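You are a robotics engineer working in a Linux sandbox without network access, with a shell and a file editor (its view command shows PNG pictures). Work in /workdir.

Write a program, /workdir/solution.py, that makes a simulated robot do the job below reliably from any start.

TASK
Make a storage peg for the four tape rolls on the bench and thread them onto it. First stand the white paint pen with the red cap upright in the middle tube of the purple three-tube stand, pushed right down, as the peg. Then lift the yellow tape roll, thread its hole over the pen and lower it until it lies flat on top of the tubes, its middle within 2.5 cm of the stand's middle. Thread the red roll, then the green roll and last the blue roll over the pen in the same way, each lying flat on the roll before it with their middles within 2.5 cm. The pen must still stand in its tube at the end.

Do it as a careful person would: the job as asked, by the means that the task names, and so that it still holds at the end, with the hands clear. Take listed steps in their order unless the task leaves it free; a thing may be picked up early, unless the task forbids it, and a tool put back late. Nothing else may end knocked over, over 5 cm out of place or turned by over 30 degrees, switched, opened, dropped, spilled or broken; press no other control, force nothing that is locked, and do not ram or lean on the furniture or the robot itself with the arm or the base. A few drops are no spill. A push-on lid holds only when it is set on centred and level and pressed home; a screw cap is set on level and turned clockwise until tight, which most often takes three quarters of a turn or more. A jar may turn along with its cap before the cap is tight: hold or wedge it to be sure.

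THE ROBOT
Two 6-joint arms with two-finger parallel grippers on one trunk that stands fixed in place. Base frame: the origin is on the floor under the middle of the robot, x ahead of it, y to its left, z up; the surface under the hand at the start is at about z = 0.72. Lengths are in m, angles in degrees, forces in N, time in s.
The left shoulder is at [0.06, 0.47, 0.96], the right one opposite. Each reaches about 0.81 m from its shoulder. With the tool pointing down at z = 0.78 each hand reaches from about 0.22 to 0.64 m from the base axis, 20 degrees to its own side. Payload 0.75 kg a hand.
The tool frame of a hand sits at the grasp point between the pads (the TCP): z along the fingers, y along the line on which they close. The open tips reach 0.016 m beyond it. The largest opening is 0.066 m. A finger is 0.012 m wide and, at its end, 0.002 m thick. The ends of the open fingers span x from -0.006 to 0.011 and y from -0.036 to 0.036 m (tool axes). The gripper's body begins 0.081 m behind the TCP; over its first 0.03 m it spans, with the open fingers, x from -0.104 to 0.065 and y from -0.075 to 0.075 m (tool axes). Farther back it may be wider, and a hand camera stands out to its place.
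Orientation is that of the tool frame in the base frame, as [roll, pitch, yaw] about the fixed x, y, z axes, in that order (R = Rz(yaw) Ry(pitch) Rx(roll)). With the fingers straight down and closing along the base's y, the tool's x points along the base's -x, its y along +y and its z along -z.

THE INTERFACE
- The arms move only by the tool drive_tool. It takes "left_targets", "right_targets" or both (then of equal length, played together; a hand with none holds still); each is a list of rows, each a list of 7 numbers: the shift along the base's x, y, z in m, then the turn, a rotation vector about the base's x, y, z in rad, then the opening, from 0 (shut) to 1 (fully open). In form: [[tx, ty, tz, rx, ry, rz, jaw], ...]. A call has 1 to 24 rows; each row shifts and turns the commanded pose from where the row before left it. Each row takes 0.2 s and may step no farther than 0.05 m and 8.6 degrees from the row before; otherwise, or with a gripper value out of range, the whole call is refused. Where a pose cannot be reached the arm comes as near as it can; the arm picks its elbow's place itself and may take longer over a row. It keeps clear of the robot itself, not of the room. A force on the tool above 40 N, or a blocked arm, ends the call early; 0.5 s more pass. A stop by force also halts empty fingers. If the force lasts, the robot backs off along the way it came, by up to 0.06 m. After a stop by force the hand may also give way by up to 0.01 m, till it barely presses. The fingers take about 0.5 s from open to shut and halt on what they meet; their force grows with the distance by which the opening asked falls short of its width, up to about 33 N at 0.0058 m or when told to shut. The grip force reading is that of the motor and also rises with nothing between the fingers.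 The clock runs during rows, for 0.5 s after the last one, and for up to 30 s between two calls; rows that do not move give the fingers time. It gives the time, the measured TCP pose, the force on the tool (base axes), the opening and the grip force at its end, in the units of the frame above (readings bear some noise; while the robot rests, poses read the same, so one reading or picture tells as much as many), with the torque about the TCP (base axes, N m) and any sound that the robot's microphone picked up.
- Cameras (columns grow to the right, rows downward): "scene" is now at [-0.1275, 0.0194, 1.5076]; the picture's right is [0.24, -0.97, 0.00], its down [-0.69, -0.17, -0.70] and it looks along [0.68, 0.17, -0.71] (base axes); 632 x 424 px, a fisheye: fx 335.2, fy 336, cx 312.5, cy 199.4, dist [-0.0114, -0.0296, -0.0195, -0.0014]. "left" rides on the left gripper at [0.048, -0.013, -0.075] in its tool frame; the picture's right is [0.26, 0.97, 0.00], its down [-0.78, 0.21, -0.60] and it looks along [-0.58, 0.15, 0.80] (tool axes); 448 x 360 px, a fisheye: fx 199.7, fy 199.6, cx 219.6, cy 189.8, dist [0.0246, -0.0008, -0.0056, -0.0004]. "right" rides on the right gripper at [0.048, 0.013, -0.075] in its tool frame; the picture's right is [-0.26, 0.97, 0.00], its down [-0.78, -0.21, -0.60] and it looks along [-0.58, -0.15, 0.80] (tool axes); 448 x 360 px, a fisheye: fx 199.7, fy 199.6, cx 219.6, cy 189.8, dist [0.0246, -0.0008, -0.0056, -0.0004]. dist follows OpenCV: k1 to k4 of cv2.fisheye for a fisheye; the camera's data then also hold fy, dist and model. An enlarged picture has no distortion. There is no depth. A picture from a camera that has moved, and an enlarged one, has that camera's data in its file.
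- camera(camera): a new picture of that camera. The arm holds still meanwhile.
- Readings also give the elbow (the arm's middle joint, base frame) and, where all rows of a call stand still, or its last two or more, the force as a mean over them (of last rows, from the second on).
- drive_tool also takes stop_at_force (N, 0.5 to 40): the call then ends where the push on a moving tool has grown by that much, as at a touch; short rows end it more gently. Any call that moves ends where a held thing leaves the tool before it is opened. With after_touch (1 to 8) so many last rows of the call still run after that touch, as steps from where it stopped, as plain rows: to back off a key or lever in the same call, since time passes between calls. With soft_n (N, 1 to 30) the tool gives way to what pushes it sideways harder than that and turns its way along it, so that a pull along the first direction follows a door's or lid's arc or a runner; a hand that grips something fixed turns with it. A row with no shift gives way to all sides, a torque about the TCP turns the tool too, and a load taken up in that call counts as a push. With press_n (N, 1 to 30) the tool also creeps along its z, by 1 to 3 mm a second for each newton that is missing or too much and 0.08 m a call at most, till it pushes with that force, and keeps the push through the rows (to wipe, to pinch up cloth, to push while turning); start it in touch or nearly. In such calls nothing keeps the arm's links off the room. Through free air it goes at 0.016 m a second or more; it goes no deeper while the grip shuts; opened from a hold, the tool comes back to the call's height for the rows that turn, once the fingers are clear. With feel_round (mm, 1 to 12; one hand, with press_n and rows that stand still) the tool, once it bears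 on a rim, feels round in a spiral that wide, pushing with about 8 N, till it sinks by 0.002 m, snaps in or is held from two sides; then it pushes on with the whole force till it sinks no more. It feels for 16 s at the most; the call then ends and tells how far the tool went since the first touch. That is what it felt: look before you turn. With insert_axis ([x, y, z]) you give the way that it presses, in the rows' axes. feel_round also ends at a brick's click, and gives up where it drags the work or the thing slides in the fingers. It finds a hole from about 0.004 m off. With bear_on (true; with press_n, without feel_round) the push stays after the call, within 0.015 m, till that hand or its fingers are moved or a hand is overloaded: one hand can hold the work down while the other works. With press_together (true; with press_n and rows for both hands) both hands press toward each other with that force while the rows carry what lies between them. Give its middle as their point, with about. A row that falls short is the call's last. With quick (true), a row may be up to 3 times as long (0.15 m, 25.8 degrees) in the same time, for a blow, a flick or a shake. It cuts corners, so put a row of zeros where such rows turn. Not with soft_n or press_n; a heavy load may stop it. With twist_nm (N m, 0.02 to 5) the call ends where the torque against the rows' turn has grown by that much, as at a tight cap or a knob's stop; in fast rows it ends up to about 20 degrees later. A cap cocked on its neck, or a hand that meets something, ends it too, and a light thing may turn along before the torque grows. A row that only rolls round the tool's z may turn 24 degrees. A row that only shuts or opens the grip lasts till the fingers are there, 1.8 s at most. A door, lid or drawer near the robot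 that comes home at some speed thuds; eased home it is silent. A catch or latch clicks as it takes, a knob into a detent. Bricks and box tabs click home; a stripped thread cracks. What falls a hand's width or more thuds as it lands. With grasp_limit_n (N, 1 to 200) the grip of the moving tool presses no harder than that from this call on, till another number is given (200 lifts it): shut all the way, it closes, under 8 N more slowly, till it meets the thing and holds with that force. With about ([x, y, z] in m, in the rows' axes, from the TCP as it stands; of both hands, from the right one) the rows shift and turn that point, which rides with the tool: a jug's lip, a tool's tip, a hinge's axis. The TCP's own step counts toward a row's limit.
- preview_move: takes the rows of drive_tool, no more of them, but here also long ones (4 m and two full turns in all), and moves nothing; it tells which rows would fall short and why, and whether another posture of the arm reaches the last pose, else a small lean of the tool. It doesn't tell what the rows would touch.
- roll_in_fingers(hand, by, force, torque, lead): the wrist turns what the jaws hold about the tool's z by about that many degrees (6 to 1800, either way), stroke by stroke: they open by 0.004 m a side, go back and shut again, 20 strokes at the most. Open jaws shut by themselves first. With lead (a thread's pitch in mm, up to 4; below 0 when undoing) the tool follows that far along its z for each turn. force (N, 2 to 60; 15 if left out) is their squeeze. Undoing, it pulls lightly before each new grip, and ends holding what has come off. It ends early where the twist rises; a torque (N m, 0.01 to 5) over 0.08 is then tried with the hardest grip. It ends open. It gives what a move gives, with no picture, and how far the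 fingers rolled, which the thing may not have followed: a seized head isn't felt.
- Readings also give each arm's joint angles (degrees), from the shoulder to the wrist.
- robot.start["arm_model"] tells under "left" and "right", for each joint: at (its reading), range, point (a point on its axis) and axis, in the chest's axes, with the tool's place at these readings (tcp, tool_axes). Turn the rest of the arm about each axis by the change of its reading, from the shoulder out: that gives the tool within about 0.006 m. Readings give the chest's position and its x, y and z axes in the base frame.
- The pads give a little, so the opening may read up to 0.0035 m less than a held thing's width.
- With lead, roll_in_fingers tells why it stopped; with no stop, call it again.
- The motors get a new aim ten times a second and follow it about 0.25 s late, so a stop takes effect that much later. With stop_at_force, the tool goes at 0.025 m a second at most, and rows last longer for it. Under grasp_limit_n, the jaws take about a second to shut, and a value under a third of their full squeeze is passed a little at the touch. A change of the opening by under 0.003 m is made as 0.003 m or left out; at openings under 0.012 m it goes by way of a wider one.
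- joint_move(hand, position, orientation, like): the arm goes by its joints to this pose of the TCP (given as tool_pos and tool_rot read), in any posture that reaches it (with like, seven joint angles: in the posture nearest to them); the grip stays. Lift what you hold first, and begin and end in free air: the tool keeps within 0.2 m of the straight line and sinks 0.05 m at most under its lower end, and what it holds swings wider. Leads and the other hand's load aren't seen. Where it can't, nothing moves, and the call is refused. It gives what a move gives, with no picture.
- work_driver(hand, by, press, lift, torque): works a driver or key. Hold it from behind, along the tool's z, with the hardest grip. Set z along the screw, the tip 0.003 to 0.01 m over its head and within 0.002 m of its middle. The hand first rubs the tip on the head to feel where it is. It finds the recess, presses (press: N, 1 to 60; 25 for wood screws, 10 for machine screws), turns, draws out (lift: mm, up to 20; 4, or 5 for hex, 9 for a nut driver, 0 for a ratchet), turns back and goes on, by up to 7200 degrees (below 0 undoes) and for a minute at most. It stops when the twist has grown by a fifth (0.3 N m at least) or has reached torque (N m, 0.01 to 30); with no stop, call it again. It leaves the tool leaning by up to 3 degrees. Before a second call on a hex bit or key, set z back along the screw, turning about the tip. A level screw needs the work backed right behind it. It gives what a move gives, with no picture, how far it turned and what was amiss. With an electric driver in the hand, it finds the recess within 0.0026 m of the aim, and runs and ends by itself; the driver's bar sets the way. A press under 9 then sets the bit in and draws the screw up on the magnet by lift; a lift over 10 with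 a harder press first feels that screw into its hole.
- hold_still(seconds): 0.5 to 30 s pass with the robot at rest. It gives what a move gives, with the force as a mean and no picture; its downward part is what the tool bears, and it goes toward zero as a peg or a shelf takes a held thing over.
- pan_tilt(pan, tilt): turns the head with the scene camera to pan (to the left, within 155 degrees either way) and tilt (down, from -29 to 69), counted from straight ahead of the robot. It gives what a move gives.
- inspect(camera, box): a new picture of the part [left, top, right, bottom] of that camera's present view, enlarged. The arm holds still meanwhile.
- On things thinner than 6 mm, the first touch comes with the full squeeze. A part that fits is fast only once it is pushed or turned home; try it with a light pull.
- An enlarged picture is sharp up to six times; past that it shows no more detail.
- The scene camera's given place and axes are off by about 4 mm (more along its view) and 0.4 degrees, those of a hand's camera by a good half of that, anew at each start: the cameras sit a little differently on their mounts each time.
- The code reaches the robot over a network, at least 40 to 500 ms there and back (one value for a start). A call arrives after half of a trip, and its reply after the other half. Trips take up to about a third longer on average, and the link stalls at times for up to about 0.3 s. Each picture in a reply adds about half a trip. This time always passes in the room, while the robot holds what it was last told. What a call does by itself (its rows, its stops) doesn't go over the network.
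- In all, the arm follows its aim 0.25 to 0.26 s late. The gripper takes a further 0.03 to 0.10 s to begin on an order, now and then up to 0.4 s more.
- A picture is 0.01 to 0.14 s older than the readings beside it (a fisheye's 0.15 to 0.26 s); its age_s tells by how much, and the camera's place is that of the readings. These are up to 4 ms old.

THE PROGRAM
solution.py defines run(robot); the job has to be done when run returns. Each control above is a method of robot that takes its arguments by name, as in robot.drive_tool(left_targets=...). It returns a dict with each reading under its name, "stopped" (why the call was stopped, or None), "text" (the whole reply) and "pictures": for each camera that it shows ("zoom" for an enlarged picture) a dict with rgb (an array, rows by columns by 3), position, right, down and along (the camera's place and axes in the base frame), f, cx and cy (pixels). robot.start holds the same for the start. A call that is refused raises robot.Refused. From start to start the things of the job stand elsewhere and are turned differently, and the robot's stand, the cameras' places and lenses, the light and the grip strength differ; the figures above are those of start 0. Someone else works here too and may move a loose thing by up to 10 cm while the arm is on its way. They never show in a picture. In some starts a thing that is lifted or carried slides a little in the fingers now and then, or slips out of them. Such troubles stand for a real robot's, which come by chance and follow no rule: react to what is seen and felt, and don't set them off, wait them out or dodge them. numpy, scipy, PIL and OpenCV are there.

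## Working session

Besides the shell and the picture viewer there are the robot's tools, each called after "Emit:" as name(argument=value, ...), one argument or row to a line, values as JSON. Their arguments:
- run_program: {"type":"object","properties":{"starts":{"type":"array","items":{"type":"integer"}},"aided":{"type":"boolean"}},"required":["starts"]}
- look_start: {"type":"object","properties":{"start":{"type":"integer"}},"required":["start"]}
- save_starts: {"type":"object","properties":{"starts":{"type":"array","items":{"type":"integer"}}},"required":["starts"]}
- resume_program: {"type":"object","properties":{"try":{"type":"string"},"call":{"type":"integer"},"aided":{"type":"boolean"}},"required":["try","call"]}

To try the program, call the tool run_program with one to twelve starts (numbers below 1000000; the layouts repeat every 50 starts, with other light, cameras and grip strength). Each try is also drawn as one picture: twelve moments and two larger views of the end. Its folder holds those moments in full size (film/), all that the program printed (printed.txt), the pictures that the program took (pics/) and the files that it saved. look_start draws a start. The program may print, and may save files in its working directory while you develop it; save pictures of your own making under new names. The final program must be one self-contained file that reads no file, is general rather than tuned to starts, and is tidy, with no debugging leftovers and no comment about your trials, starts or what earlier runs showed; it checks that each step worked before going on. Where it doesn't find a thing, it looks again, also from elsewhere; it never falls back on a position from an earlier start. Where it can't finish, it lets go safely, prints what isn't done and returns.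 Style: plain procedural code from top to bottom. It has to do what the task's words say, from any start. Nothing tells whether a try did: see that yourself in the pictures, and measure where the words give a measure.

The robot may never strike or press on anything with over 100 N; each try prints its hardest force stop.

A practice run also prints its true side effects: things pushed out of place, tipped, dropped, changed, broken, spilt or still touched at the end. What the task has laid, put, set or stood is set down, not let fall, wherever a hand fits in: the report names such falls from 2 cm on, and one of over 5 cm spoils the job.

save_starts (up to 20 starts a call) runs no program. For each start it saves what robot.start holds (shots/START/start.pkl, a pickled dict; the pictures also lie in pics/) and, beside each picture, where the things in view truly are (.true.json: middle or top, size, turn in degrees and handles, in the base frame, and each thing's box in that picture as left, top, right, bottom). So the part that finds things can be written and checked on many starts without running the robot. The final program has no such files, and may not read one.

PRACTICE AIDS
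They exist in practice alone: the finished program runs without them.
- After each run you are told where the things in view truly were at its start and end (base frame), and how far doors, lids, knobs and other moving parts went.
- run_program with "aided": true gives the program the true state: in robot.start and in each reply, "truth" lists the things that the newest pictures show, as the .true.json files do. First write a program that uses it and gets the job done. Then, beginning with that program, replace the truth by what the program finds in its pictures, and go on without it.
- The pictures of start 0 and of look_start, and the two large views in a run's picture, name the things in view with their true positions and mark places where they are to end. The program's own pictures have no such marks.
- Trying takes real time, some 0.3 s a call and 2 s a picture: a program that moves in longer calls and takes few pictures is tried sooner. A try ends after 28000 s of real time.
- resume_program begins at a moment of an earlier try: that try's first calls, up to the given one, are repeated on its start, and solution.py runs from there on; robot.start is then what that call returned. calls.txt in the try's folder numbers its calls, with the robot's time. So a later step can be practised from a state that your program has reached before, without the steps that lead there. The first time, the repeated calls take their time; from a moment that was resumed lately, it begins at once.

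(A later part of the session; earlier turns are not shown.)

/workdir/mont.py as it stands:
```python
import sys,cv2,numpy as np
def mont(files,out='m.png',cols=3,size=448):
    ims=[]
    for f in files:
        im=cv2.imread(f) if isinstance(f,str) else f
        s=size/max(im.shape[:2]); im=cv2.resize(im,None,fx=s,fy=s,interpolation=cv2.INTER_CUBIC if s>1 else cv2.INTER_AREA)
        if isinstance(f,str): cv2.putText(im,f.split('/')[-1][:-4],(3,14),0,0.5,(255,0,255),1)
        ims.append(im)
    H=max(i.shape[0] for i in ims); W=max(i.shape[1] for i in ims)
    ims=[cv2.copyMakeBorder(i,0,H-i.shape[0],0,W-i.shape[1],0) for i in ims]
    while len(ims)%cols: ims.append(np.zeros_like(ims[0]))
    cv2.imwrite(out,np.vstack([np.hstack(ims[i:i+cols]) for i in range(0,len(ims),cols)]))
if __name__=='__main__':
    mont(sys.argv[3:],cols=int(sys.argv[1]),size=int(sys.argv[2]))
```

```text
start 68: the program ran to its end; ended at 309 s after 213 calls; force stops 0; side effects: none; picture: runs/038_start68/film.png
truly, at the start (base frame, m): paint pen middle [0.309, 0.03, 0.728], turned -90.0 degrees; paint pen stand middle well top [0.484, 0.055, 0.728], turned 90.0 degrees; tape roll middle [0.339, 0.234, 0.73], turned 76.0 degrees; assembly bench top [0.66, 0.0, 0.72], turned 0.0 degrees; tape roll middle [0.335, -0.098, 0.73], turned -91.0 degrees; tape roll middle [0.489, 0.393, 0.73], turned -150.0 degrees; masking tape middle [0.45, -0.2, 0.726], turned 0.0 degrees; paint pen cap middle [0.255, 0.03, 0.728], turned -90.0 degrees; ball bearing middle [0.555, -0.135, 0.723], turned -92.0 degrees; paint pen stand middle [0.484, 0.055, 0.744], turned 90.0 degrees; idler wheel middle [0.562, -0.05, 0.729], turned -88.0 degrees; printed mount middle [0.56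, 0.165, 0.729], turned -88.0 degrees; paint pot cap middle [0.625, 0.275, 0.772], turned -92.0 degrees; badge back middle [0.562, -0.25, 0.723], turned -88.0 degrees; ball bearing middle [0.595, -0.15, 0.723], turned -88.0 degrees; paint pot middle [0.625, 0.275, 0.747], turned -92.0 degrees
truly, at the end (base frame, m): paint pen middle [0.484, 0.054, 0.789], turned 18.0 degrees; paint pen stand middle well top [0.484, 0.055, 0.728], turned 90.0 degrees; tape roll middle [0.49, 0.056, 0.778], turned 79.0 degrees; assembly bench top [0.66, 0.0, 0.72], turned 0.0 degrees; tape roll middle [0.488, 0.057, 0.798], turned -140.0 degrees; tape roll middle [0.484, 0.053, 0.818], turned -167.0 degrees; masking tape middle [0.482, 0.052, 0.834], turned 83.0 degrees; game turret middle [0.49, 0.65, 0.748], turned -95.0 degrees; game turret middle [0.43, 0.71, 0.748], turned -88.0 degrees; brass eyelet middle [0.55, -0.515, 0.722], turned -88.0 degrees; printed vase middle [0.602, 0.53, 0.765], turned 0.0 degrees; printed vase middle [0.601, 0.421, 0.765], turned 20.0 degrees; sponge middle [0.39, -0.73, 0.736]; leather key tag middle [0.58, -0.43, 0.722], turned -88.0 degrees; paint pen middle [0.49, -0.711, 0.728], turned 0.0 degrees; badge front middle [0.562, -0.335, 0.723], turned -88.0 degrees
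truly, parts that move: insert press power switch turns from 0 (shut) to 24 (open) degrees: -0 at the start, -0 to -0 on the way, -0 at the end; insert press ram slides from 0 (shut) to 58 (open) mm: -0 at the start, -0 to -0 on the way, -0 at the end
5, 0.0332, 0.8491] q[45, 48, 0, 66, 24, 22, -34] F[-5.8, -5.2, -0.5] w0.0167
   #209 t301.2 r n8 p[0.5065, 0.0281, 0.8972] q[46, 43, 0, 66, 19, 28, -29] F[14.9, 14.2, -6.1] w0.0167
<bring True
   #210 t305.2 r n16 p[0.3351, -0.476, 1.0012] q[-4, -22, 0, 124, 4, 67, -20] F[13.0, -0.7, 0.7] w0.0167
>check ['blue', 'left'] call 210
 [211] locate stand sup 0.97 [483.6  64.9 718.7] ax[-0.5 -0.2 57.3] d[ 0.1  0.  -0.1  0.  -0.   0. ]
 [212] locate stand sup 1.00 [489.6  58.7 717. ] ax[-0.4 -0.4 57.3] d[-0.3 -0.2  0.3 -0.   0.  -0. ]
   #213 t309.1 l n11 p[0.3286, 0.4768, 0.9819] q[-4, -21, 0, 127, 3, 65, -21] F[12.3, -0.9, 1.0] w0.0659
MEASURE [211, 212] blue sup 0.96 off [-1.4 -3.1  0.3] ax [ 0.4 -0.1] dguess [-1.4 -3.1  0.3]
MEASURE [211, 212] cap sup 0.99 off [ 0.3 -0.7 -0.3] ax [-0.8 -0.5] dguess [1.1 0.2 0.2]
<check [np.True_, True]
<put_in_place None
The pen stands in the middle tube with the four rolls round it.
............................................................................................................................................................................................................................................................................................................
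............................................................................................................................................................................................................................................................................................................
............................................................................................................................................................................................................................................................................................................
............................................................................................................................................................................................................................................................................................................
............................................................................................................................................................................................................................................................................................................
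EVENTS ['pen', 'yellow', 'red', 'green', 'blue'] [] real 603 cpu 14

start 69: the program ran to its end; ended at 263 s after 200 calls; force stops 0; side effects: none; picture: runs/038_start69/film.png
truly, at the start (base frame, m): paint pen middle [0.309, 0.08, 0.728], turned -90.0 degrees; paint pen stand middle well top [0.435, 0.091, 0.728], turned 90.0 degrees; tape roll middle [0.312, 0.29, 0.73], turned 75.0 degrees; assembly bench top [0.66, 0.05, 0.72], turned 0.0 degrees; tape roll middle [0.35, -0.1, 0.73], turned 0.0 degrees; tape roll middle [0.492, 0.444, 0.73], turned -101.0 degrees; masking tape middle [0.466, -0.201, 0.726], turned 171.0 degrees; paint pen cap middle [0.255, 0.08, 0.728], turned -90.0 degrees; paint pot cap middle [0.625, 0.325, 0.772], turned -92.0 degrees; printed mount middle [0.56, 0.215, 0.729], turned -88.0 degrees; paint pot middle [0.625, 0.325, 0.747], turned -92.0 degrees; paint pen stand middle [0.435, 0.091, 0.744], turned 90.0 degrees; printed vase middle [0.601, 0.471, 0.765], turned 20.0 degrees; paint pot cap middle [0.675, 0.295, 0.772], turned -88.0 degrees; paint pot cap middle [0.68, 0.35, 0.772], turned -95.0 degrees; printed mount middle [0.62, 0.22, 0.729], turned -95.0 degrees
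truly, at the end (base frame, m): paint pen middle [0.437, 0.088, 0.789], turned 20.0 degrees; paint pen stand middle well top [0.436, 0.09, 0.728], turned 90.0 degrees; tape roll middle [0.441, 0.091, 0.778], turned 97.0 degrees; assembly bench top [0.66, 0.05, 0.72], turned 0.0 degrees; tape roll middle [0.439, 0.092, 0.798], turned -55.0 degrees; tape roll middle [0.436, 0.09, 0.818], turned -121.0 degrees; masking tape middle [0.436, 0.088, 0.834], turned -101.0 degrees; sponge middle [0.39, -0.68, 0.736]; printed vase middle [0.601, 0.471, 0.765], turned 20.0 degrees; paint pen middle [0.49, -0.661, 0.728], turned 0.0 degrees; game turret middle [0.49, 0.7, 0.748], turned -95.0 degrees; printed vase middle [0.602, 0.58, 0.765], turned 0.0 degrees; test cube middle [0.58, -0.57, 0.73], turned -88.0 degrees; game turret middle [0.43, 0.76, 0.748], turned -88.0 degrees; leather key tag middle [0.58, -0.38, 0.722], turned -88.0 degrees; paint pen cap middle [0.49, -0.715, 0.729], turned 0.0 degrees
truly, parts that move: bench scale tare button slides from 0 (shut) to 3 (open) mm: -0 at the start, -0 to -0 on the way, -0 at the end; insert press power switch turns from 0 (shut) to 24 (open) degrees: -0 at the start, -0 to -0 on the way, -0 at the end
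166
   #196 t255.6 r n8 p[0.4756, 0.0571, 0.9075] q[48, 42, 0, 67, 31, 28, -38] F[16.9, 16.9, -6.7] w0.0166
<bring True
   #197 t259.2 r n15 p[0.3336, -0.4773, 0.9995] q[-4, -22, 0, 124, 4, 67, -21] F[11.8, -0.5, 1.5] w0.0166
>check ['blue', 'left'] call 197
 [198] locate stand sup 0.98 [444.   85.5 717.1] ax[-0.6 -0.  57.3] d[ 0.1 -0.1 -0.1  0.  -0.  -0. ]
 [199] locate stand sup 0.97 [437.6  80.8 726.1] ax[ 0.9  1.  57.3] d[-0.2  0.3  0.   0.   0.   0. ]
   #200 t262.7 l n12 p[0.328, 0.479, 0.9787] q[-4, -21, 0, 127, 4, 64, -21] F[12.1, -0.4, -0.5] w0.0659
MEASURE [198, 199] blue sup 0.97 off [ 0.3 -2.1  0.3] ax [0.1 0.1] dguess [ 0.3 -2.1  0.3] tilt 0 ERR [ 0.3 -0.1  0.3]
MEASURE [198, 199] cap sup 0.99 off [ 1.5 -1.8 -0.5] ax [-0.9 -0.2] dguess [1.5 0.3 0.2] TRUE [ 1. -2. 61.] tilt 0 ERR [-1.4 -0.3 53.4]
<check [np.True_, True]
<put_in_place None
The pen stands in the middle tube with the four rolls round it.
............................................................................................................................................................................................................................................................................................................
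............................................................................................................................................................................................................................................................................................................
............................................................................................................................................................................................................................................................................................................
............................................................................................................................................................................................................................................................................................................
............................................................................................................................................................................................................................................................................................................
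EVENTS ['pen', 'yellow', 'red', 'green', 'blue'] [] real 490 cpu 14

start 74: the program ran to its end; ended at 268 s after 205 calls; force stops 0; side effects: none; picture: runs/038_start74/film.png
truly, at the start (base frame, m): paint pen middle [0.359, -0.02, 0.728], turned -90.0 degrees; paint pen stand middle well top [0.518, 0.019, 0.728], turned 90.0 degrees; tape roll middle [0.38, 0.162, 0.73], turned -84.0 degrees; assembly bench top [0.71, -0.05, 0.72], turned 0.0 degrees; tape roll middle [0.435, -0.165, 0.73], turned -4.0 degrees; tape roll middle [0.51, 0.306, 0.73], turned -112.0 degrees; masking tape middle [0.441, -0.307, 0.726], turned 89.0 degrees; paint pen cap middle [0.305, -0.02, 0.728], turned -90.0 degrees; paint pen stand middle [0.518, 0.019, 0.744], turned 90.0 degrees; idler wheel middle [0.612, -0.1, 0.729], turned -88.0 degrees; ball bearing middle [0.605, -0.185, 0.723], turned -92.0 degrees; printed mount middle [0.61, 0.115, 0.729], turned -88.0 degrees; ball bearing middle [0.645, -0.2, 0.723], turned -88.0 degrees; badge back middle [0.612, -0.3, 0.723], turned -88.0 degrees; paint pot cap middle [0.675, 0.225, 0.772], turned -92.0 degrees; idler wheel middle [0.68, -0.08, 0.729], turned -95.0 degrees
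truly, at the end (base frame, m): paint pen middle [0.515, 0.015, 0.789], turned 171.0 degrees; paint pen stand middle well top [0.517, 0.018, 0.728], turned 90.0 degrees; tape roll middle [0.522, 0.02, 0.778], turned -163.0 degrees; assembly bench top [0.71, -0.05, 0.72], turned 0.0 degrees; tape roll middle [0.519, 0.013, 0.798], turned 68.0 degrees; tape roll middle [0.518, 0.017, 0.818], turned -111.0 degrees; masking tape middle [0.516, 0.016, 0.834], turned 81.0 degrees; game turret middle [0.48, 0.66, 0.748], turned -88.0 degrees; game turret middle [0.54, 0.6, 0.748], turned -95.0 degrees; printed vase middle [0.652, 0.48, 0.765], turned 0.0 degrees; brass eyelet middle [0.6, -0.565, 0.722], turned -88.0 degrees; badge front middle [0.612, -0.385, 0.723], turned -88.0 degrees; leather key tag middle [0.63, -0.48, 0.722], turned -88.0 degrees; printed vase middle [0.651, 0.371, 0.765], turned 20.0 degrees; toy rocket middle [0.63, 0.62, 0.757], turned -95.0 degrees; sponge middle [0.44, -0.78, 0.736]
truly, parts that move: insert press power switch turns from 0 (shut) to 24 (open) degrees: -0 at the start, -0 to -0 on the way, -0 at the end; arbor press ram slides from 0 (shut) to 50 (open) mm: -0 at the start, -0 to -0 on the way, -0 at the end; insert press ram slides from 0 (shut) to 58 (open) mm: -0 at the start, -0 to -0 on the way, -0 at the end
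 0.0004, 0.846] q[40, 51, 0, 61, 28, 30, -40] F[-2.3, -2.8, 3.3] w0.0169
   #201 t260.5 r n8 p[0.5451, -0.0069, 0.8966] q[40, 45, 0, 62, 24, 35, -36] F[15.6, 12.7, -5.9] w0.0169
<bring True
   #202 t264.3 r n16 p[0.3366, -0.4764, 0.9996] q[-4, -22, 0, 124, 4, 66, -21] F[11.6, -0.6, 3.1] w0.0169
>check ['blue', 'left'] call 202
 [203] locate stand sup 1.00 [512.5  16.8 719.6] ax[-0.4 -0.1 57.3] d[ 0.  -0.1 -0.  -0.  -0.  -0. ]
 [204] locate stand sup 0.98 [512.5  15.  719.5] ax[ 1.3  0.  57.3] d[-0.1  0.1  0.   0.  -0.   0. ]
   #205 t267.5 l n10 p[0.3308, 0.4794, 0.9854] q[-4, -21, 0, 126, 4, 65, -21] F[13.0, 0.8, 2.6] w0.0659
MEASURE [203, 204] blue sup 0.97 off [-0.8 -2.   0. ] ax [ 0.3 -0.2] dguess [-0.8 -2.   0. ]
MEASURE [203, 204] cap sup 1.00 off [-1.6 -2.6 -0.8] ax [-0.7 -0.2] dguess [ 1.3 -0.4 -0.1]
<check [np.True_, True]
<put_in_place None
The pen stands in the middle tube with the four rolls round it.
............................................................................................................................................................................................................................................................................................................
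............................................................................................................................................................................................................................................................................................................
............................................................................................................................................................................................................................................................................................................
............................................................................................................................................................................................................................................................................................................
............................................................................................................................................................................................................................................................................................................
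EVENTS ['pen', 'yellow', 'red', 'green', 'blue'] [] real 555 cpu 13
```

```bash
cd /workdir && cat pl.sh && ./pl.sh 038_start64 85 220 230
```

```text
#!/bin/bash
# pl.sh run from to : log lines between two call numbers, without the stand fits
awk -v a=$2 -v b=$3 '{ if (match($0,/^   #[0-9]+/)) n=substr($0,5,RLENGTH-4)+0; if (n>=a && n<=b) print }' runs/$1/printed.txt | grep -v 'locate stand\|^>find\|^<find' | cut -c1-${4:-190}
   #85 t106.4 l n8 p[0.423, 0.0567, 0.826] q[38, 35, 0, 99, 74, 30, -109] F[9.1, -9.6, -9.1] w0.0337
<bring True
   #86 t110.6 l n18 p[0.3341, 0.4747, 0.9931] q[-3, -21, 0, 125, 3, 66, -20] F[13.2, -0.4, 0.0] w0.0337
>check ['pen', 'right'] call 86
   #89 t113.9 r n11 p[0.3301, -0.4775, 0.9872] q[-4, -21, 0, 126, 4, 66, -21] F[11.5, -0.6, 0.9] w0.0659
MEASURE [87, 88] pen sup 0.76 off [ 1.5  1.5 -1. ] ax [-0.1 -0.3] dguess [ 1.5  1.5 -1. ] TRUE [ 2.  1. 61.] tilt 0 ERR [-0.6  0.1 -0.5]
<check [np.True_, np.True_]
<put_in_place None
>put_in_place ['yellow'] call 89
 [93] locate yellow sup 0.96 [333.8 233.9 722.1] ax[-0.  -0.3 57.3] d[ 2.9 -3.  -7.9  0.3 -0.  -1.8]
GRIP yellow left z [0.77, 0.0, -0.64] x [-0.64, 0.0, -0.77] heading -80 cost 4.1
>pick_up ['yellow', 'left', np.int64(-80)] call 93
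   #94 t118.3 l n13 p[0.3659, 0.2717, 0.925] q[10, 1, 0, 133, 69, 51, -118] F[1.4, 0.6, 6.9] w0.0655
   #95 t120.2 l n6 p[0.3639, 0.2698, 0.8109] q[10, 22, 0, 136, 90, 46, -150] F[-8.5, 4.3, 7.3] w0.0655
 [96] locate yellow sup 0.94 [293.7 236.5 712.9] ax[-0.  -4.2 57.1] d[-40.1   2.5  -9.1   3.9   0.2  -3.8]
<pick_up False
   #97 t124.8 l n19 p[0.3315, 0.4787, 0.9733] q[-4, -19, 0, 127, 3, 64, -21] F[12.2, 0.0, 1.3] w0.0655
 [101] locate yellow sup 0.97 [333.8 233.9 722. ] ax[-0.  -0.3 57.3] d[ 2.9 -3.  -8.   0.3  0.  -1. ]
GRIP yellow left z [0.71, 0.0, -0.71] x [-0.71, 0.0, -0.71] heading -100 cost 4.4
>pick_up ['yellow', 'left', np.int64(-100)] call 101
   #102 t129.1 l n13 p[0.3759, 0.2575, 0.9232] q[12, 10, 0, 118, 53, 64, -117] F[-10.1, 3.1, 2.3] w0.0655
   #103 t131.2 l n6 p[0.3734, 0.2542, 0.812] q[13, 26, 0, 121, 63, 52, -136] F[1.3, 0.6, 6.2] w0.0655
 [104] locate yellow sup 0.89 [305.8 245.5 711.8] ax[-1.7 -5.2 57. ] d[-28.   11.6 -10.3   4.8  -1.8   1.2]
   #105 t132.8 l n4 p[0.3444, 0.2483, 0.7617] q[18, 30, 0, 127, 70, 42, -145] F[3.6, 0.2, 5.2] w0.0655
 [106] locate yellow sup 0.83 [304.2 237.2 717.7] ax[-1.3 -4.5 57.1] d[-1.6 -8.4  5.9 -0.5  0.7 -3. ]
   #107 t134.0 l n1 p[0.342, 0.2379, 0.7636] q[19, 30, 0, 127, 72, 42, -144] F[-1.8, 1.6, -3.3] w0.0655
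 [108] locate yellow sup 0.85 [305.5 236.3 719.2] ax[-1.3 -4.2 57.1] d[ 1.3 -0.8  1.5 -0.2  0.3 -4. ]
   #109 t135.3 l n2 p[0.343, 0.2369, 0.7643] q[19, 30, 0, 127, 72, 42, -145] F[0.2, 0.7, -3.2] w0.0337
   #110 t136.5 l n3 p[0.342, 0.2306, 0.7425] q[20, 34, 0, 126, 77, 41, -150] F[-6.6, 5.8, 8.9] w0.0337
   #111 t138.1 l n5 p[0.3415, 0.2303, 0.7337] q[20, 36, 0, 125, 79, 40, -152] F[-6.7, 3.7, 8.4] w0.0337 press
   #112 t139.7 l n5 p[0.342, 0.2297, 0.7281] q[20, 37, 0, 125, 80, 40, -153] F[-10.6, 6.8, 17.6] w0.034 press
   #113 t141.3 l n5 p[0.342, 0.2297, 0.7281] q[20, 37, 0, 125, 80, 40, -153] F[-8.2, 5.2, 14.2] w0.034 press
   #114 t142.1 l n1 p[0.3416, 0.2298, 0.7281] q[20, 37, 0, 125, 79, 40, -153] F[8.5, -3.6, -3.0] w0.0333
   #115 t143.4 l n2 p[0.3386, 0.2299, 0.7284] q[20, 37, 0, 125, 79, 41, -153] F[4.1, -2.2, -0.4] w0.0111
<pick_up True
>bring ['yellow', 'left'] call 115
   #116 t145.5 l n24 p[0.3359, 0.2311, 0.7823] q[20, 26, 0, 127, 69, 43, -140] F[3.7, -0.3, 0.1] w0.0 STOP stopped in row 6 (left hand): the held thing left the tool; the commanded pose is now the measured one
   TEXT ['stopped in row 6 (left hand): the held thing left the tool; the commanded pose is now the measured one']
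<bring False
   #117 t150.1 l n20 p[0.3305, 0.478, 0.979] q[-4, -20, 0, 127, 3, 65, -20] F[13.2, 0.7, -0.3] w0.0
>check ['yellow', 'right'] call 117
   #118 t152.9 r n11 p[0.4469, -0.0643, 0.9383] q[36, 25, 0, 90, 49, 41, -74] F[-10.2, -8.2, 2.1] w0.0659
   #121 t156.1 r n11 p[0.3323, -0.4739, 0.9853] q[-3, -21, 0, 126, 3, 65, -21] F[10.8, 0.3, 0.7] w0.0659
MEASURE [119, 120] yellow sup 0.05 REJECTED off [-111.4   42.7   49.6] ax [10.6  6.3] dguess [-111.4   42.7   49.6] tilt 0 ERR [  21.6 -143.3   97.6]
<check [False, False]
 [125] locate yellow sup 0.97 [324.6 240.  722. ] ax[-0.  -0.3 57.3] d[ 3.5 -1.9 -8.   0.3 -0.  -3.2]
GRIP yellow left z [0.71, 0.0, -0.71] x [-0.71, 0.0, -0.71] heading -100 cost 7.4
>pick_up ['yellow', 'left', np.int64(-100)] call 125
   #126 t160.5 l n13 p[0.3669, 0.2621, 0.9227] q[11, 8, 0, 120, 53, 64, -119] F[-10.9, 3.1, 2.3] w0.0659
   #127 t162.3 l n6 p[0.3643, 0.2602, 0.8136] q[12, 24, 0, 124, 63, 52, -137] F[2.6, 2.0, 5.3] w0.0659
 [128] locate yellow sup 0.82 [295.6 252.1 712.3] ax[-1.4 -5.  57.1] d[-29.   12.1  -9.8   4.8  -1.4   0.2]
   #129 t163.9 l n4 p[0.3349, 0.2543, 0.7601] q[17, 29, 0, 129, 72, 42, -149] F[3.9, 1.1, 7.0] w0.0659
 [130] locate yellow sup 0.82 [294.  242.7 718.1] ax[-1.  -4.3 57.1] d[-1.6 -9.4  5.8 -0.7  0.5 -2. ]
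   #131 t164.9 l n1 p[0.3303, 0.2446, 0.7606] q[18, 29, 0, 129, 74, 42, -147] F[-0.7, 1.5, -6.3] w0.0659
 [132] locate yellow sup 0.85 [295.2 242.4 719.6] ax[-1.1 -4.2 57.1] d[ 1.2 -0.3  1.6 -0.1  0.2 -3.6]
   #133 t166.3 l n2 p[0.3305, 0.2441, 0.7609] q[19, 29, 0, 129, 74, 42, -147] F[-1.8, 2.4, -6.0] w0.034
   #134 t167.6 l n3 p[0.3346, 0.2348, 0.7475] q[20, 33, 0, 128, 77, 41, -150] F[-7.7, 4.1, 8.3] w0.034
   #135 t168.3 l n1 p[0.3305, 0.2343, 0.7431] q[20, 33, 0, 128, 79, 41, -152] F[3.5, 0.1, 6.1] w0.034
   #136 t169.9 l n5 p[0.327, 0.2353, 0.7338] q[20, 35, 0, 128, 80, 40, -154] F[-3.6, 2.0, 7.8] w0.034 press
   #137 t171.5 l n5 p[0.3264, 0.2353, 0.7284] q[20, 36, 0, 128, 81, 40, -155] F[-10.1, 8.3, 20.0] w0.0348 press
   #138 t173.1 l n5 p[0.3265, 0.2353, 0.7284] q[20, 36, 0, 128, 81, 40, -155] F[-6.2, 5.6, 13.3] w0.0344 press
   #139 t173.9 l n1 p[0.3255, 0.2355, 0.7285] q[20, 36, 0, 128, 81, 41, -155] F[8.6, -3.9, -4.5] w0.0344
   #140 t175.1 l n2 p[0.3237, 0.2358, 0.7286] q[20, 36, 0, 128, 81, 41, -155] F[6.2, -2.3, 0.3] w0.0107
<pick_up True
>bring ['yellow', 'left'] call 140
   #141 t177.3 l n24 p[0.3199, 0.2373, 0.7838] q[20, 25, 0, 130, 69, 43, -140] F[-3.1, 0.6, 1.0] w0.0 STOP stopped in row 6 (left hand): the held thing left the tool; the commanded pose is now the measured one
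   TEXT ['stopped in row 6 (left hand): the held thing left the tool; the commanded pose is now the measured one']
<bring False
   #142 t181.9 l n20 p[0.3298, 0.4783, 0.9789] q[-4, -20, 0, 127, 3, 65, -21] F[10.6, -1.3, -2.7] w0.0
>check ['yellow', 'right'] call 142
   #143 t184.7 r n11 p[0.4463, -0.0632, 0.9392] q[36, 25, 0, 90, 49, 41, -74] F[-11.1, -8.6, 0.8] w0.0659
   #146 t187.9 r n11 p[0.3303, -0.4753, 0.9869] q[-3, -21, 0, 126, 3, 65, -20] F[11.0, -0.7, 1.4] w0.0659
MEASURE [144, 145] yellow sup 0.01 REJECTED off [-96.1  42.2  71.2] ax [ 2.7 -0.8] dguess [-96.1  42.2  71.2] tilt 0 ERR [  58.9 -159.8  119.2]
<check [False, False]
 [150] locate yellow sup 0.99 [302.7 255.7 722.5] ax[-0.1 -0.2 57.3] d[ 1.4 -1.  -7.5  0.2 -0.1 -2.6]
GRIP yellow left z [0.71, 0.0, -0.71] x [-0.71, 0.0, -0.71] heading -90 cost 4.0
>pick_up ['yellow', 'left', np.int64(-90)] call 150
   #151 t192.2 l n13 p[0.3413, 0.2861, 0.923] q[8, 0, 0, 132, 57, 57, -118] F[0.7, 1.6, 6.3] w0.0659
   #152 t194.0 l n6 p[0.3389, 0.2808, 0.8125] q[10, 19, 0, 136, 74, 46, -144] F[2.1, 0.8, 5.9] w0.0659
 [153] locate yellow sup 0.89 [268.9 264.5 713.8] ax[-0.3 -4.7 57.1] d[-33.8   8.8  -8.6   4.4  -0.2   0.4]
<pick_up False
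   #154 t198.6 l n19 p[0.3297, 0.4796, 0.9765] q[-4, -20, 0, 127, 3, 65, -21] F[13.4, 0.7, 0.5] w0.0659
GRIP yellow left z [0.64, 0.0, -0.77] x [-0.77, 0.0, -0.64] heading -90 cost 5.2
>pick_up ['yellow', 'left', np.int64(-90)] call 156
   #157 t202.3 l n12 p[0.3073, 0.2867, 0.9242] q[15, -8, 0, 136, 46, 52, -104] F[0.3, 1.8, 6.4] w0.0659
   #158 t204.1 l n6 p[0.3059, 0.2842, 0.8102] q[16, 12, 0, 141, 68, 37, -135] F[2.3, 1.4, 5.1] w0.0659
 [159] locate yellow sup 0.96 [275.3 261.7 717. ] ax[-1.  -4.5 57.1] d[ 6.4 -2.8  3.2 -0.2 -0.7  0. ]
   #160 t205.5 l n3 p[0.3147, 0.27, 0.7645] q[18, 23, 0, 139, 83, 33, -150] F[-8.2, 3.9, 7.6] w0.0659
 [161] locate yellow sup 0.87 [272.6 256.7 720.4] ax[-0.8 -4.  57.2] d[-2.7 -5.   3.3 -0.5  0.2  0. ]
   #162 t206.9 l n2 p[0.3156, 0.2692, 0.7634] q[18, 24, 0, 139, 84, 33, -150] F[-5.3, 4.3, 7.5] w0.034
   #163 t208.3 l n4 p[0.3083, 0.2538, 0.7448] q[22, 28, 0, 138, 93, 32, -157] F[-7.2, 4.3, 9.1] w0.034
   #164 t209.9 l n5 p[0.3073, 0.2542, 0.7361] q[22, 30, 0, 138, 96, 33, -161] F[-6.0, 1.5, 8.6] w0.034 press
   #165 t211.5 l n5 p[0.3082, 0.254, 0.7311] q[22, 31, 0, 138, 97, 33, -163] F[-8.8, 6.8, 19.3] w0.0348 press
   #166 t213.1 l n5 p[0.3082, 0.254, 0.7311] q[22, 31, 0, 138, 97, 33, -163] F[-8.1, 8.4, 19.3] w0.0348 press
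   #167 t213.9 l n1 p[0.3077, 0.2543, 0.731] q[22, 31, 0, 138, 97, 33, -162] F[5.6, -2.6, -2.1] w0.0337
   #168 t214.7 l n2 p[0.3079, 0.2547, 0.7313] q[22, 31, 0, 138, 97, 33, -162] F[2.9, 0.4, 0.2] w0.01 STOP stopped in row 1 (left hand): the force on the tool passed its limit at 40 N (the readings are from after the stop); the com
   TEXT ['stopped in row 1 (left hand): the force on the tool passed its limit at 40 N (the readings are from after the stop); the commanded pose is now the measured one']
<pick_up True
>bring ['yellow', 'left'] call 168
   #169 t220.3 l n24 p[0.4562, 0.1278, 0.9208] q[33, 20, 0, 97, 36, 39, -63] F[-9.5, 8.3, 1.0] w0.0096
   #170 t221.5 l n3 p[0.4921, 0.0679, 0.9167] q[37, 30, 0, 83, 31, 36, -49] F[-12.2, 10.1, 1.4] w0.0096
>lower ['yellow', 'left'] call 170
   #171 t224.4 r n11 p[0.4454, -0.0654, 0.9383] q[36, 25, 0, 91, 49, 41, -75] F[-11.4, -9.2, 2.2] w0.0659
MEASURE [172, 173] yellow sup 0.88 off [ 15.2  10.8 140. ] ax [4.  4.8] dguess [14.9 11.8  5.3] tilt 6 ERR [-0.8 -0.2  1. ]
   #174 t226.3 l n4 p[0.479, 0.0576, 0.8985] q[41, 30, 0, 86, 20, 30, -41] F[1.7, 0.4, 5.0] w0.0096
   #175 t227.1 l n1 p[0.4782, 0.0564, 0.8972] q[41, 30, 0, 86, 20, 30, -40] F[2.4, -0.3, 5.2] w0.0096
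MEASURE [176, 177] yellow sup 0.80 off [  1.4   3.2 112.9] ax [ 0.7 -1. ] dguess [-0.9  1.6 -5.3] tilt 1 ERR [-0.6  0.2  0.9]
   #178 t231.3 l n15 p[0.4787, 0.0554, 0.7951] q[42, 41, 0, 89, 38, 16, -59] F[3.4, -1.2, 4.5] w0.0096
   #179 t232.1 l n1 p[0.4815, 0.0549, 0.7943] q[41, 42, 0, 89, 39, 17, -61] F[-11.5, 6.9, 5.2] w0.0096
MEASURE [180, 181] yellow sup 0.55 off [9.1 2.7 8. ] ax [-0.6 -0.6] dguess [ 5.   1.2 -2.4] tilt 1 ERR [-0.9 -0.3 -2. ]
   #182 t233.6 l n1 p[0.4762, 0.0565, 0.7903] q[41, 42, 0, 89, 40, 17, -61] F[11.4, -9.4, -9.2] w0.0096
   #183 t234.7 l n1 p[0.4759, 0.0542, 0.7936] q[41, 41, 0, 89, 42, 17, -63] F[14.2, -10.6, -9.8] w0.0096
   #184 t235.5 l n1 p[0.4765, 0.0542, 0.7961] q[41, 41, 0, 89, 41, 17, -63] F[10.6, -9.5, -10.7] w0.0096
MEASURE [185, 186] yellow sup 0.76 off [ 4.3  1.7 12.2] ax [-0.1  1. ] dguess [ 0.3 -0.3  2.3] tilt 1 ERR [-0.7 -0.3  0.2]
   #187 t237.3 l n2 p[0.4804, 0.054, 0.7988] q[41, 41, 0, 89, 39, 17, -61] F[-9.7, 10.0, 5.2] w0.0096
   #188 t238.3 l n2 p[0.4768, 0.054, 0.7882] q[41, 42, 0, 88, 39, 17, -61] F[-12.1, 9.5, 4.5] w0.0096
MEASURE [189, 190] yellow sup 0.61 off [5.1 2.  3.9] ax [ 0.3 -0.4] dguess [ 0.2  0.3 -0. ] tilt 0 ERR [0.1 0.  0.9]
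<lower True
   #191 t239.9 l n2 p[0.4765, 0.0536, 0.7879] q[42, 42, 0, 88, 37, 17, -59] F[-10.7, 8.5, 5.3] w0.0126
   #192 t240.9 l n2 p[0.4771, 0.0518, 0.7886] q[42, 42, 0, 88, 38, 17, -60] F[0.7, 0.9, 4.0] w0.0166
   #193 t243.1 l n8 p[0.4692, 0.0589, 0.8353] q[42, 35, 0, 90, 29, 22, -51] F[11.4, -11.9, -9.2] w0.0166
<bring True
   #194 t247.1 l n17 p[0.3334, 0.4771, 0.9966] q[-4, -22, 0, 125, 3, 66, -20] F[12.8, 0.6, 0.8] w0.0166
>check ['yellow', 'right'] call 194
   #197 t250.5 r n11 p[0.33, -0.4774, 0.9885] q[-4, -21, 0, 126, 3, 66, -20] F[12.2, -0.2, 1.4] w0.0659
MEASURE [195, 196] yellow sup 0.89 off [3.8 1.3 0.1] ax [ 0.3 -0.1] dguess [3.8 1.3 0.1] tilt 0 ERR [-0.2  0.3  0.1]
MEASURE [195, 196] cap sup 1.00 off [ 2.4  1.4 -0.8] ax [-0.6 -0.3] dguess [ 0.9 -0.1  0.2] TRUE [ 2.  1. 61.] tilt 0 ERR [-0.9 -0.2 53.2]
<check [np.True_, True]
<put_in_place None
>put_in_place ['red'] call 197
 [201] locate red sup 1.00 [ 334.2 -117.6  720.4] ax[ 0.2 -0.3 57.3] d[ 3.3 -1.6 -9.6  0.3  0.2 -5. ]
GRIP red left z [0.71, 0.0, -0.71] x [-0.71, 0.0, -0.71] heading -30 cost 3.2
>pick_up ['red', 'left', np.int64(-30)] call 201
   #202 t256.4 l n20 p[0.3351, -0.0702, 0.9108] q[72, 35, 0, 78, -48, 42, 72] F[-5.2, 15.6, 2.3] w0.0659
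   #203 t258.2 l n6 p[0.3268, -0.0674, 0.8111] q[73, 44, 0, 83, -62, 33, 91] F[0.4, -2.3, 4.7] w0.0659
 [204] locate red sup 0.22 REJECTED [ 303.2 -187.1  701.1] ax[-2.7  6.7 56.8] d[-31.  -69.5 -19.3  -7.   -2.8  -0.2]
<pick_up False
   #205 t263.9 l n24 p[0.3531, 0.4572, 0.9812] q[2, -16, 0, 123, 1, 63, -13] F[13.8, -1.7, 0.5] w0.0659
   #206 t264.6 l n1 p[0.3315, 0.4729, 0.9865] q[-4, -21, 0, 126, 5, 66, -20] F[12.2, -0.4, 0.7] w0.0659
 [210] locate red sup 1.00 [ 334.2 -117.6  720.4] ax[ 0.2 -0.3 57.3] d[ 3.3 -1.6 -9.6  0.3  0.2 -4.7]
GRIP red right z [0.71, 0.0, -0.71] x [-0.71, 0.0, -0.71] heading 90 cost 3.7
>pick_up ['red', 'right', np.int64(90)] call 210
   #211 t269.2 r n14 p[0.3741, -0.1488, 0.9191] q[29, 13, 0, 115, 61, 46, -103] F[-9.6, -6.9, 2.4] w0.0659
   #212 t271.1 r n6 p[0.3709, -0.1435, 0.8106] q[31, 27, 0, 118, 81, 38, -128] F[2.3, -0.8, 4.7] w0.0659
 [213] locate red sup 0.99 [ 330.3 -122.5  726.6] ax[ 0.3  0.4 57.3] d[-3.9 -4.9  6.2 -0.7  0.2 -2.4]
   #214 t272.3 r n2 p[0.3685, -0.1339, 0.7725] q[32, 34, 0, 116, 87, 37, -134] F[-8.0, -6.6, 6.7] w0.0659
 [215] locate red sup 0.23 REJECTED [ 320. -162.  723.] ax[ 1.8  0.2 57.3] d[-10.3 -39.5  -3.6   0.2   1.5  -1.8]
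<pick_up False
   #216 t277.9 r n23 p[0.3305, -0.4776, 0.9795] q[-4, -20, 0, 127, 3, 65, -21] F[11.8, -1.0, 1.5] w0.0659
 [220] locate red sup 1.00 [ 324.  -171.9  720.1] ax[ 0.2 -0.3 57.3] d[ 5.5 -1.6 -9.9  0.2  0.2 -4.6]
GRIP red right z [0.71, 0.0, -0.71] x [-0.71, 0.0, -0.71] heading 90 cost 3.7
>pick_up ['red', 'right', np.int64(90)] call 220
```

View /workdir/runs/038_start64/film.png

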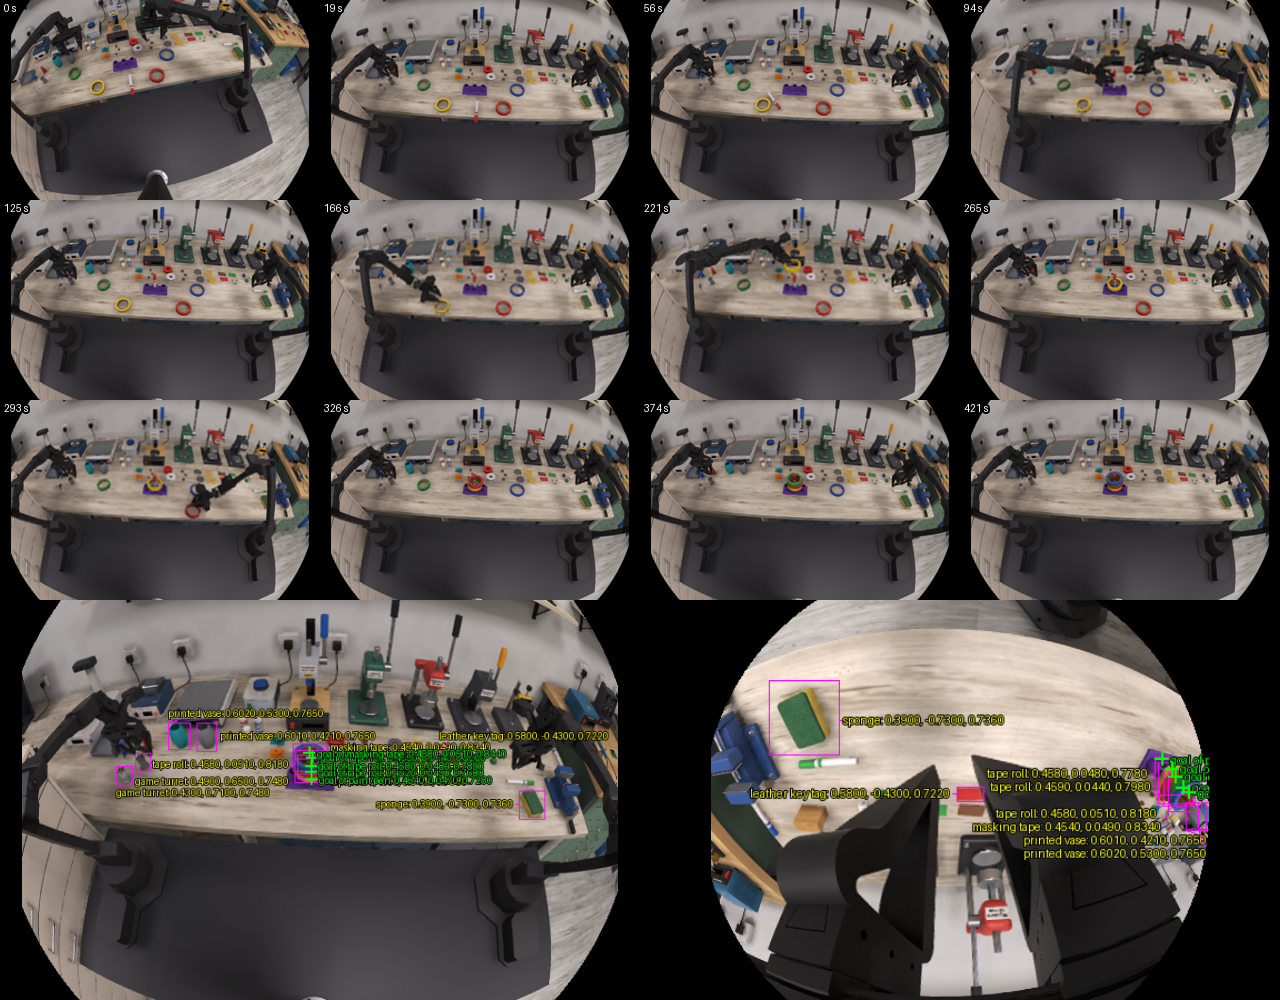

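```bash
cd /workdir && tail -1 runs/037_start64/printed.txt; grep -n 'put_in_place' runs/037_start64/printed.txt | head; ./pl.sh 037_start64 80 135 200; for f in runs/0{2,3}*/printed.txt; do n=$(grep -c 'STOP stopped' $f); if [ $n -gt 0 ]; then echo $f; grep 'STOP stopped' $f | cut -c1-200; fi; done
```

```text
EVENTS ['pen', 'yellow', 'red', 'green', 'blue'] ['pick_up(pen)#14', 'lay_down(left)#37', 'shift_over(pen)#37', 'pick_up(yellow)#94', 'lay_down(left)#116', 'shift_over(yellow)#116', 'rej-stand#147', 'rej-stand#154', 'rej-red#162', 'pick_up(red)#162'] real 1087 cpu 20
1:>put_in_place ['pen'] call 3
119:<put_in_place None
120:>put_in_place ['yellow'] call 87
221:<put_in_place None
222:>put_in_place ['red'] call 155
308:<put_in_place None
309:>put_in_place ['green'] call 215
376:<put_in_place None
377:>put_in_place ['blue'] call 263
429:<put_in_place None
   #80 t100.5 l n2 p[0.4263, 0.0483, 0.7811] q[39, 42, 0, 97, 84, 29, -120] F[6.1, -5.5, -4.7] w0.0174
   #81 t101.5 l n2 p[0.4256, 0.049, 0.7799] q[39, 42, 0, 97, 84, 29, -119] F[0.8, -2.0, -1.2] w0.0215
   #82 t102.8 l n2 p[0.4262, 0.0487, 0.7805] q[39, 42, 0, 97, 84, 29, -120] F[5.7, -5.2, -3.8] w0.0337
   #83 t104.9 l n8 p[0.4225, 0.0595, 0.8251] q[38, 35, 0, 99, 74, 31, -108] F[11.0, -10.6, -10.6] w0.0337
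<bring True
   #84 t109.2 l n18 p[0.3349, 0.4748, 0.9934] q[-3, -21, 0, 125, 2, 66, -20] F[13.2, -0.1, 0.5] w0.0337
>check ['pen', 'right'] call 84
   #87 t112.4 r n11 p[0.3299, -0.4774, 0.9871] q[-4, -21, 0, 126, 4, 66, -22] F[11.6, 0.3, -0.2] w0.0659
MEASURE [85, 86] pen sup 0.76 off [ 0.8  1.8 -0.9] ax [-0.1 -0.3] dguess [ 0.8  1.8 -0.9] TRUE [ 1.  2. 61.] tilt 0 ERR [-0.3 -0.5 -0.4]
<check [np.True_, np.True_]
<put_in_place None
>put_in_place ['yellow'] call 87
 [91] locate yellow sup 0.97 [333.9 234.  721.9] ax[-0.  -0.3 57.3] d[ 3.  -3.  -8.1  0.3 -0.  -1. ]
GRIP yellow left z [0.77, 0.0, -0.64] x [-0.64, 0.0, -0.77] heading -80 cost 4.1
>pick_up ['yellow', 'left', np.int64(-80)] call 91
   #92 t117.0 l n13 p[0.3657, 0.2718, 0.9248] q[9, 1, 0, 133, 69, 51, -119] F[1.3, 2.2, 6.6] w0.0655
   #93 t118.8 l n6 p[0.3645, 0.2707, 0.8102] q[10, 22, 0, 135, 89, 46, -150] F[-7.9, 3.5, 6.6] w0.0655
 [94] locate yellow sup 0.94 [294.  236.4 713.1] ax[-0.  -4.2 57.1] d[-39.9   2.4  -8.8   4.    0.3  -6. ]
<pick_up False
   #95 t123.4 l n19 p[0.3323, 0.4784, 0.9739] q[-4, -19, 0, 127, 4, 64, -21] F[13.5, -0.8, -0.3] w0.0655
>plan_shift ['yellow', np.float64(0.26), np.float64(27.24179573804478)] call 97
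<plan_shift ['left', '[  6.3 -37.5  10.8] ax[ 19.6   0.  -53.8]', np.int64(10), '[320. 120. 730.] ax[ 0.   0.  57.3]']
>shift_over ['yellow', 'left', np.int64(10)] call 97
GRIP yellow left z [0.34, 0.0, -0.94] x [-0.94, 0.0, -0.34] heading 10 cost 2.0
>pick_up ['yellow', 'left', np.int64(10)] call 97
   #98 t129.1 l n13 p[0.2932, 0.1988, 0.9226] q[62, 4, 0, 115, -26, 61, 84] F[-5.8, 10.8, 0.5] w0.0655
   #99 t130.9 l n6 p[0.2919, 0.1944, 0.8111] q[62, 18, 0, 122, -32, 42, 96] F[0.6, -2.3, 6.7] w0.0655
 [100] locate yellow sup 0.99 [335.2 203.7 738.2] ax[-4.6 -0.3 57.1] d[ 41.2 -32.7  25.1  -3.6  -4.3  -7.3]
   #101 t132.5 l n4 p[0.3404, 0.167, 0.7866] q[58, 26, 0, 115, -40, 36, 100] F[-7.4, 7.7, 5.4] w0.0655
 [102] locate yellow sup 0.92 [333.2 206.6 736.3] ax[-4.5 -0.2 57.1] d[-2.1  2.9 -1.9 -0.   0.1 -0.9]
   #103 t133.8 l n2 p[0.3422, 0.166, 0.7866] q[58, 26, 0, 115, -40, 35, 100] F[-3.8, 7.2, 4.7] w0.0337
   #104 t135.2 l n4 p[0.3439, 0.1725, 0.7593] q[57, 30, 0, 116, -45, 32, 105] F[1.0, -2.7, 5.6] w0.0337
   #105 t136.8 l n5 p[0.3432, 0.1738, 0.7482] q[57, 32, 0, 116, -47, 31, 107] F[-1.0, 0.6, 6.1] w0.0337 press
   #106 t138.7 l n5 p[0.343, 0.1747, 0.7406] q[57, 33, 0, 116, -49, 30, 109] F[-6.7, 4.4, 15.7] w0.0326 press
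   #107 t139.4 l n1 p[0.3426, 0.1755, 0.7409] q[57, 33, 0, 116, -48, 30, 109] F[5.2, -7.2, -1.4] w0.034
   #108 t140.7 l n2 p[0.3416, 0.1758, 0.7409] q[57, 33, 0, 116, -48, 30, 109] F[5.5, -10.9, -0.8] w0.0056
<pick_up True
>lay_down ['left', 0.92] call 108
   #109 t145.1 l n19 p[0.321, 0.0838, 0.9145] q[63, 18, 0, 96, -19, 56, 63] F[-6.1, 14.2, -1.1] w0.0056
   #110 t147.8 l n11 p[0.318, 0.0848, 0.7587] q[63, 35, 0, 104, -30, 33, 77] F[1.3, -0.5, 5.5] w0.0056
   #111 t149.4 l n5 p[0.3177, 0.0853, 0.7457] q[63, 37, 0, 104, -32, 31, 78] F[-1.1, 2.5, 7.1] w0.0056 press
   #112 t151.0 l n5 p[0.318, 0.0845, 0.7434] q[63, 37, 0, 104, -32, 31, 79] F[-3.0, 7.4, 11.0] w0.0056 press
   #113 t152.6 l n5 p[0.3181, 0.0843, 0.7433] q[63, 37, 0, 104, -32, 31, 79] F[-2.7, 6.2, 9.6] w0.0056 press
   #114 t153.4 l n1 p[0.3176, 0.0851, 0.7428] q[63, 37, 0, 104, -32, 31, 78] F[3.9, -6.0, -5.8] w0.0056
   #115 t154.6 l n2 p[0.3168, 0.0855, 0.7428] q[63, 37, 0, 104, -32, 31, 79] F[2.9, -6.5, -4.5] w0.0344
   #116 t156.8 l n8 p[0.3095, 0.0926, 0.7913] q[63, 30, 0, 105, -26, 38, 72] F[6.8, -11.7, -9.0] w0.0344
<lay_down None
<shift_over None
   #117 t161.3 l n19 p[0.3311, 0.4713, 0.9884] q[-4, -21, 0, 126, 6, 66, -21] F[12.8, -0.1, 0.3] w0.0344
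 [121] locate yellow sup 0.98 [332.6 149.7 721.6] ax[-0.  -0.3 57.3] d[ 1.7 -0.8 -8.4  0.3 -0.   1.2]
GRIP yellow right z [0.77, 0.0, -0.64] x [-0.64, 0.0, -0.77] heading 30 cost 4.1
>pick_up ['yellow', 'right', np.int64(30)] call 121
   #122 t167.4 r n21 p[0.3277, 0.0975, 0.9072] q[75, 40, 0, 74, -55, 42, 79] F[-4.6, -16.0, 1.9] w0.0659
   #123 t169.0 r n5 p[0.324, 0.1017, 0.811] q[75, 49, 0, 76, -69, 36, 98] F[-1.6, -7.1, 5.6] w0.0659
 [124] locate yellow sup 1.00 [326.7 147.  726.9] ax[ 1.3 -1.  57.3] d[-5.9 -2.7  5.3  0.7  1.3 -1. ]
   #125 t170.4 r n3 p[0.3327, 0.1053, 0.7681] q[74, 55, 0, 73, -72, 33, 101] F[-5.4, -13.5, 7.2] w0.0659
 [126] locate yellow sup 0.98 [328.1 146.7 726.8] ax[ 1.4 -1.  57.3] d[ 1.4 -0.3 -0.1 -0.1  0.1 -1.9]
   #127 t171.8 r n2 p[0.3328, 0.1065, 0.7671] q[74, 55, 0, 72, -72, 32, 101] F[-3.4, -9.6, 4.6] w0.034
   #128 t173.2 r n4 p[0.3466, 0.112, 0.7492] q[73, 60, 0, 68, -70, 32, 98] F[-6.3, -15.7, 7.5] w0.034
   #129 t174.8 r n5 p[0.3473, 0.1129, 0.7371] q[73, 61, 0, 66, -71, 32, 100] F[-6.1, -15.9, 12.0] w0.034 press
   #130 t176.4 r n5 p[0.3477, 0.1136, 0.7371] q[73, 62, 0, 66, -71, 32, 100] F[-7.1, -17.0, 12.3] w0.0344 press
   #131 t177.2 r n1 p[0.3475, 0.113, 0.737] q[73, 61, 0, 66, -71, 32, 100] F[5.2, 16.0, -8.4] w0.034
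   #132 t178.4 r n2 p[0.3492, 0.1111, 0.7372] q[72, 61, 0, 66, -70, 32, 100] F[3.4, 10.1, -0.6] w0.0096
<pick_up True
>bring ['yellow', 'right'] call 132
   #133 t183.4 r n22 p[0.4668, 0.0263, 0.918] q[59, 39, 0, 71, -50, 38, 70] F[10.4, 19.8, -4.5] w0.0078
>lower ['yellow', 'right'] call 133
   #134 t186.2 l n11 p[0.4251, 0.1697, 0.9477] q[28, 8, 0, 114, 56, 34, -83] F[-10.2, 6.6, 2.0] w0.0659
MEASURE [135, 136] yellow sup 0.62 off [ -0.8   9.2 132.5] ax [-4.2 -1.8] dguess [ 1.7  4.1 -5. ] tilt 5 ERR [-0.8 -0.8  0.5]
runs/021_start6/printed.txt
   #28 t35.2 r n19 p[0.2412, -0.0284, 0.8005] q[62, 41, 0, 80, 14, 67, -121] F[-2.4, -3.9, -0.1] w0.0 STOP stopped in row 6 (right hand): the held thing left the tool; the commanded pose is now the me
runs/024_start62/printed.txt
   #179 t217.3 r n24 p[0.3752, -0.1859, 0.786] q[62, 35, 0, 111, -64, 53, 130] F[-0.9, 1.1, 0.4] w0.0 STOP stopped in row 5 (right hand): the held thing left the tool; the commanded pose is now the me
runs/027_start72/printed.txt
   #79 t122.1 l n24 p[0.4635, 0.2146, 0.8099] q[20, 29, 0, 114, 79, 32, -118] F[-2.3, 0.1, -0.5] w0.0 STOP stopped in row 8 (left hand): the held thing left the tool; the commanded pose is now the mea
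runs/036_start53/printed.txt
   #166 t249.9 l n24 p[0.5284, 0.2956, 0.8045] q[37, 37, 0, 101, -70, 48, 117] F[-4.9, 4.5, 0.9] w0.0 STOP stopped in row 6 (left hand): the held thing left the tool; the commanded pose is now the mea
runs/038_start64/printed.txt
   #116 t145.5 l n24 p[0.3359, 0.2311, 0.7823] q[20, 26, 0, 127, 69, 43, -140] F[3.7, -0.3, 0.1] w0.0 STOP stopped in row 6 (left hand): the held thing left the tool; the commanded pose is now the mea
   #141 t177.3 l n24 p[0.3199, 0.2373, 0.7838] q[20, 25, 0, 130, 69, 43, -140] F[-3.1, 0.6, 1.0] w0.0 STOP stopped in row 6 (left hand): the held thing left the tool; the commanded pose is now the mea
   #168 t214.7 l n2 p[0.3079, 0.2547, 0.7313] q[22, 31, 0, 138, 97, 33, -162] F[2.9, 0.4, 0.2] w0.01 STOP stopped in row 1 (left hand): the force on the tool passed its limit at 40 N (the readings are
```

```bash
cd /workdir && cat view.py && python view.py 038_start64:106,108,132,161 && ls runs/038_start64 runs/038_start64/film
```

```text
import sys,pickle,glob
from core import *
from mont import mont
def load(run):
    L=pickle.load(open(f'runs/{run}/log.pkl','rb'))
    for l in L:
        for p in l['pics']:
            if p['rgb'].ndim<3: p['rgb']=np.float32(cv2.imdecode(p['rgb'],1))
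    return L
def draw(pic,items,label=''):
    im=np.uint8(pic['rgb'][...,::-1]).copy()
    for name,pose,col in items:
        for c,h,o in outlines(name,pose,pic):
            cv2.polylines(im,[np.int32(np.clip(project(pic,carry(pose,o)),-3000,3000)*16)],True,col,1,cv2.LINE_AA,4)
    cv2.putText(im,label,(3,14),0,0.5,(255,0,255),2)
    return im
if __name__=='__main__':
    ims=[]
    for a in sys.argv[1:]:
        run,ids=a.split(':'); ids=ids.split(',')
        for l in load(run):
            if any(str(p['id']) in ids or f"{p['id']}{l['name']}" in ids for p in l['pics']):
                placed.clear(); placed.update(l.get('placed',{}))
                for p in l['pics']: ims.append(draw(p,[(l['name'],l['guess'],(0,255,255)),(l['name'],l['pose'],(0,255,0))],f"{run[4:]} {p['id']} {l['name']} {l['sup']:.2f}"))
    mont(ims,'m.png',min(4,len(ims)),400)
runs/038_start64:
calls.txt
film
film.png
log.pkl
pics
printed.txt
solution.py

runs/038_start64/film:
00_0s.png
01_19s.png
02_56s.png
03_94s.png
04_125s.png
05_166s.png
06_221s.png
07_265s.png
08_293s.png
09_326s.png
10_374s.png
11_421s.png
```

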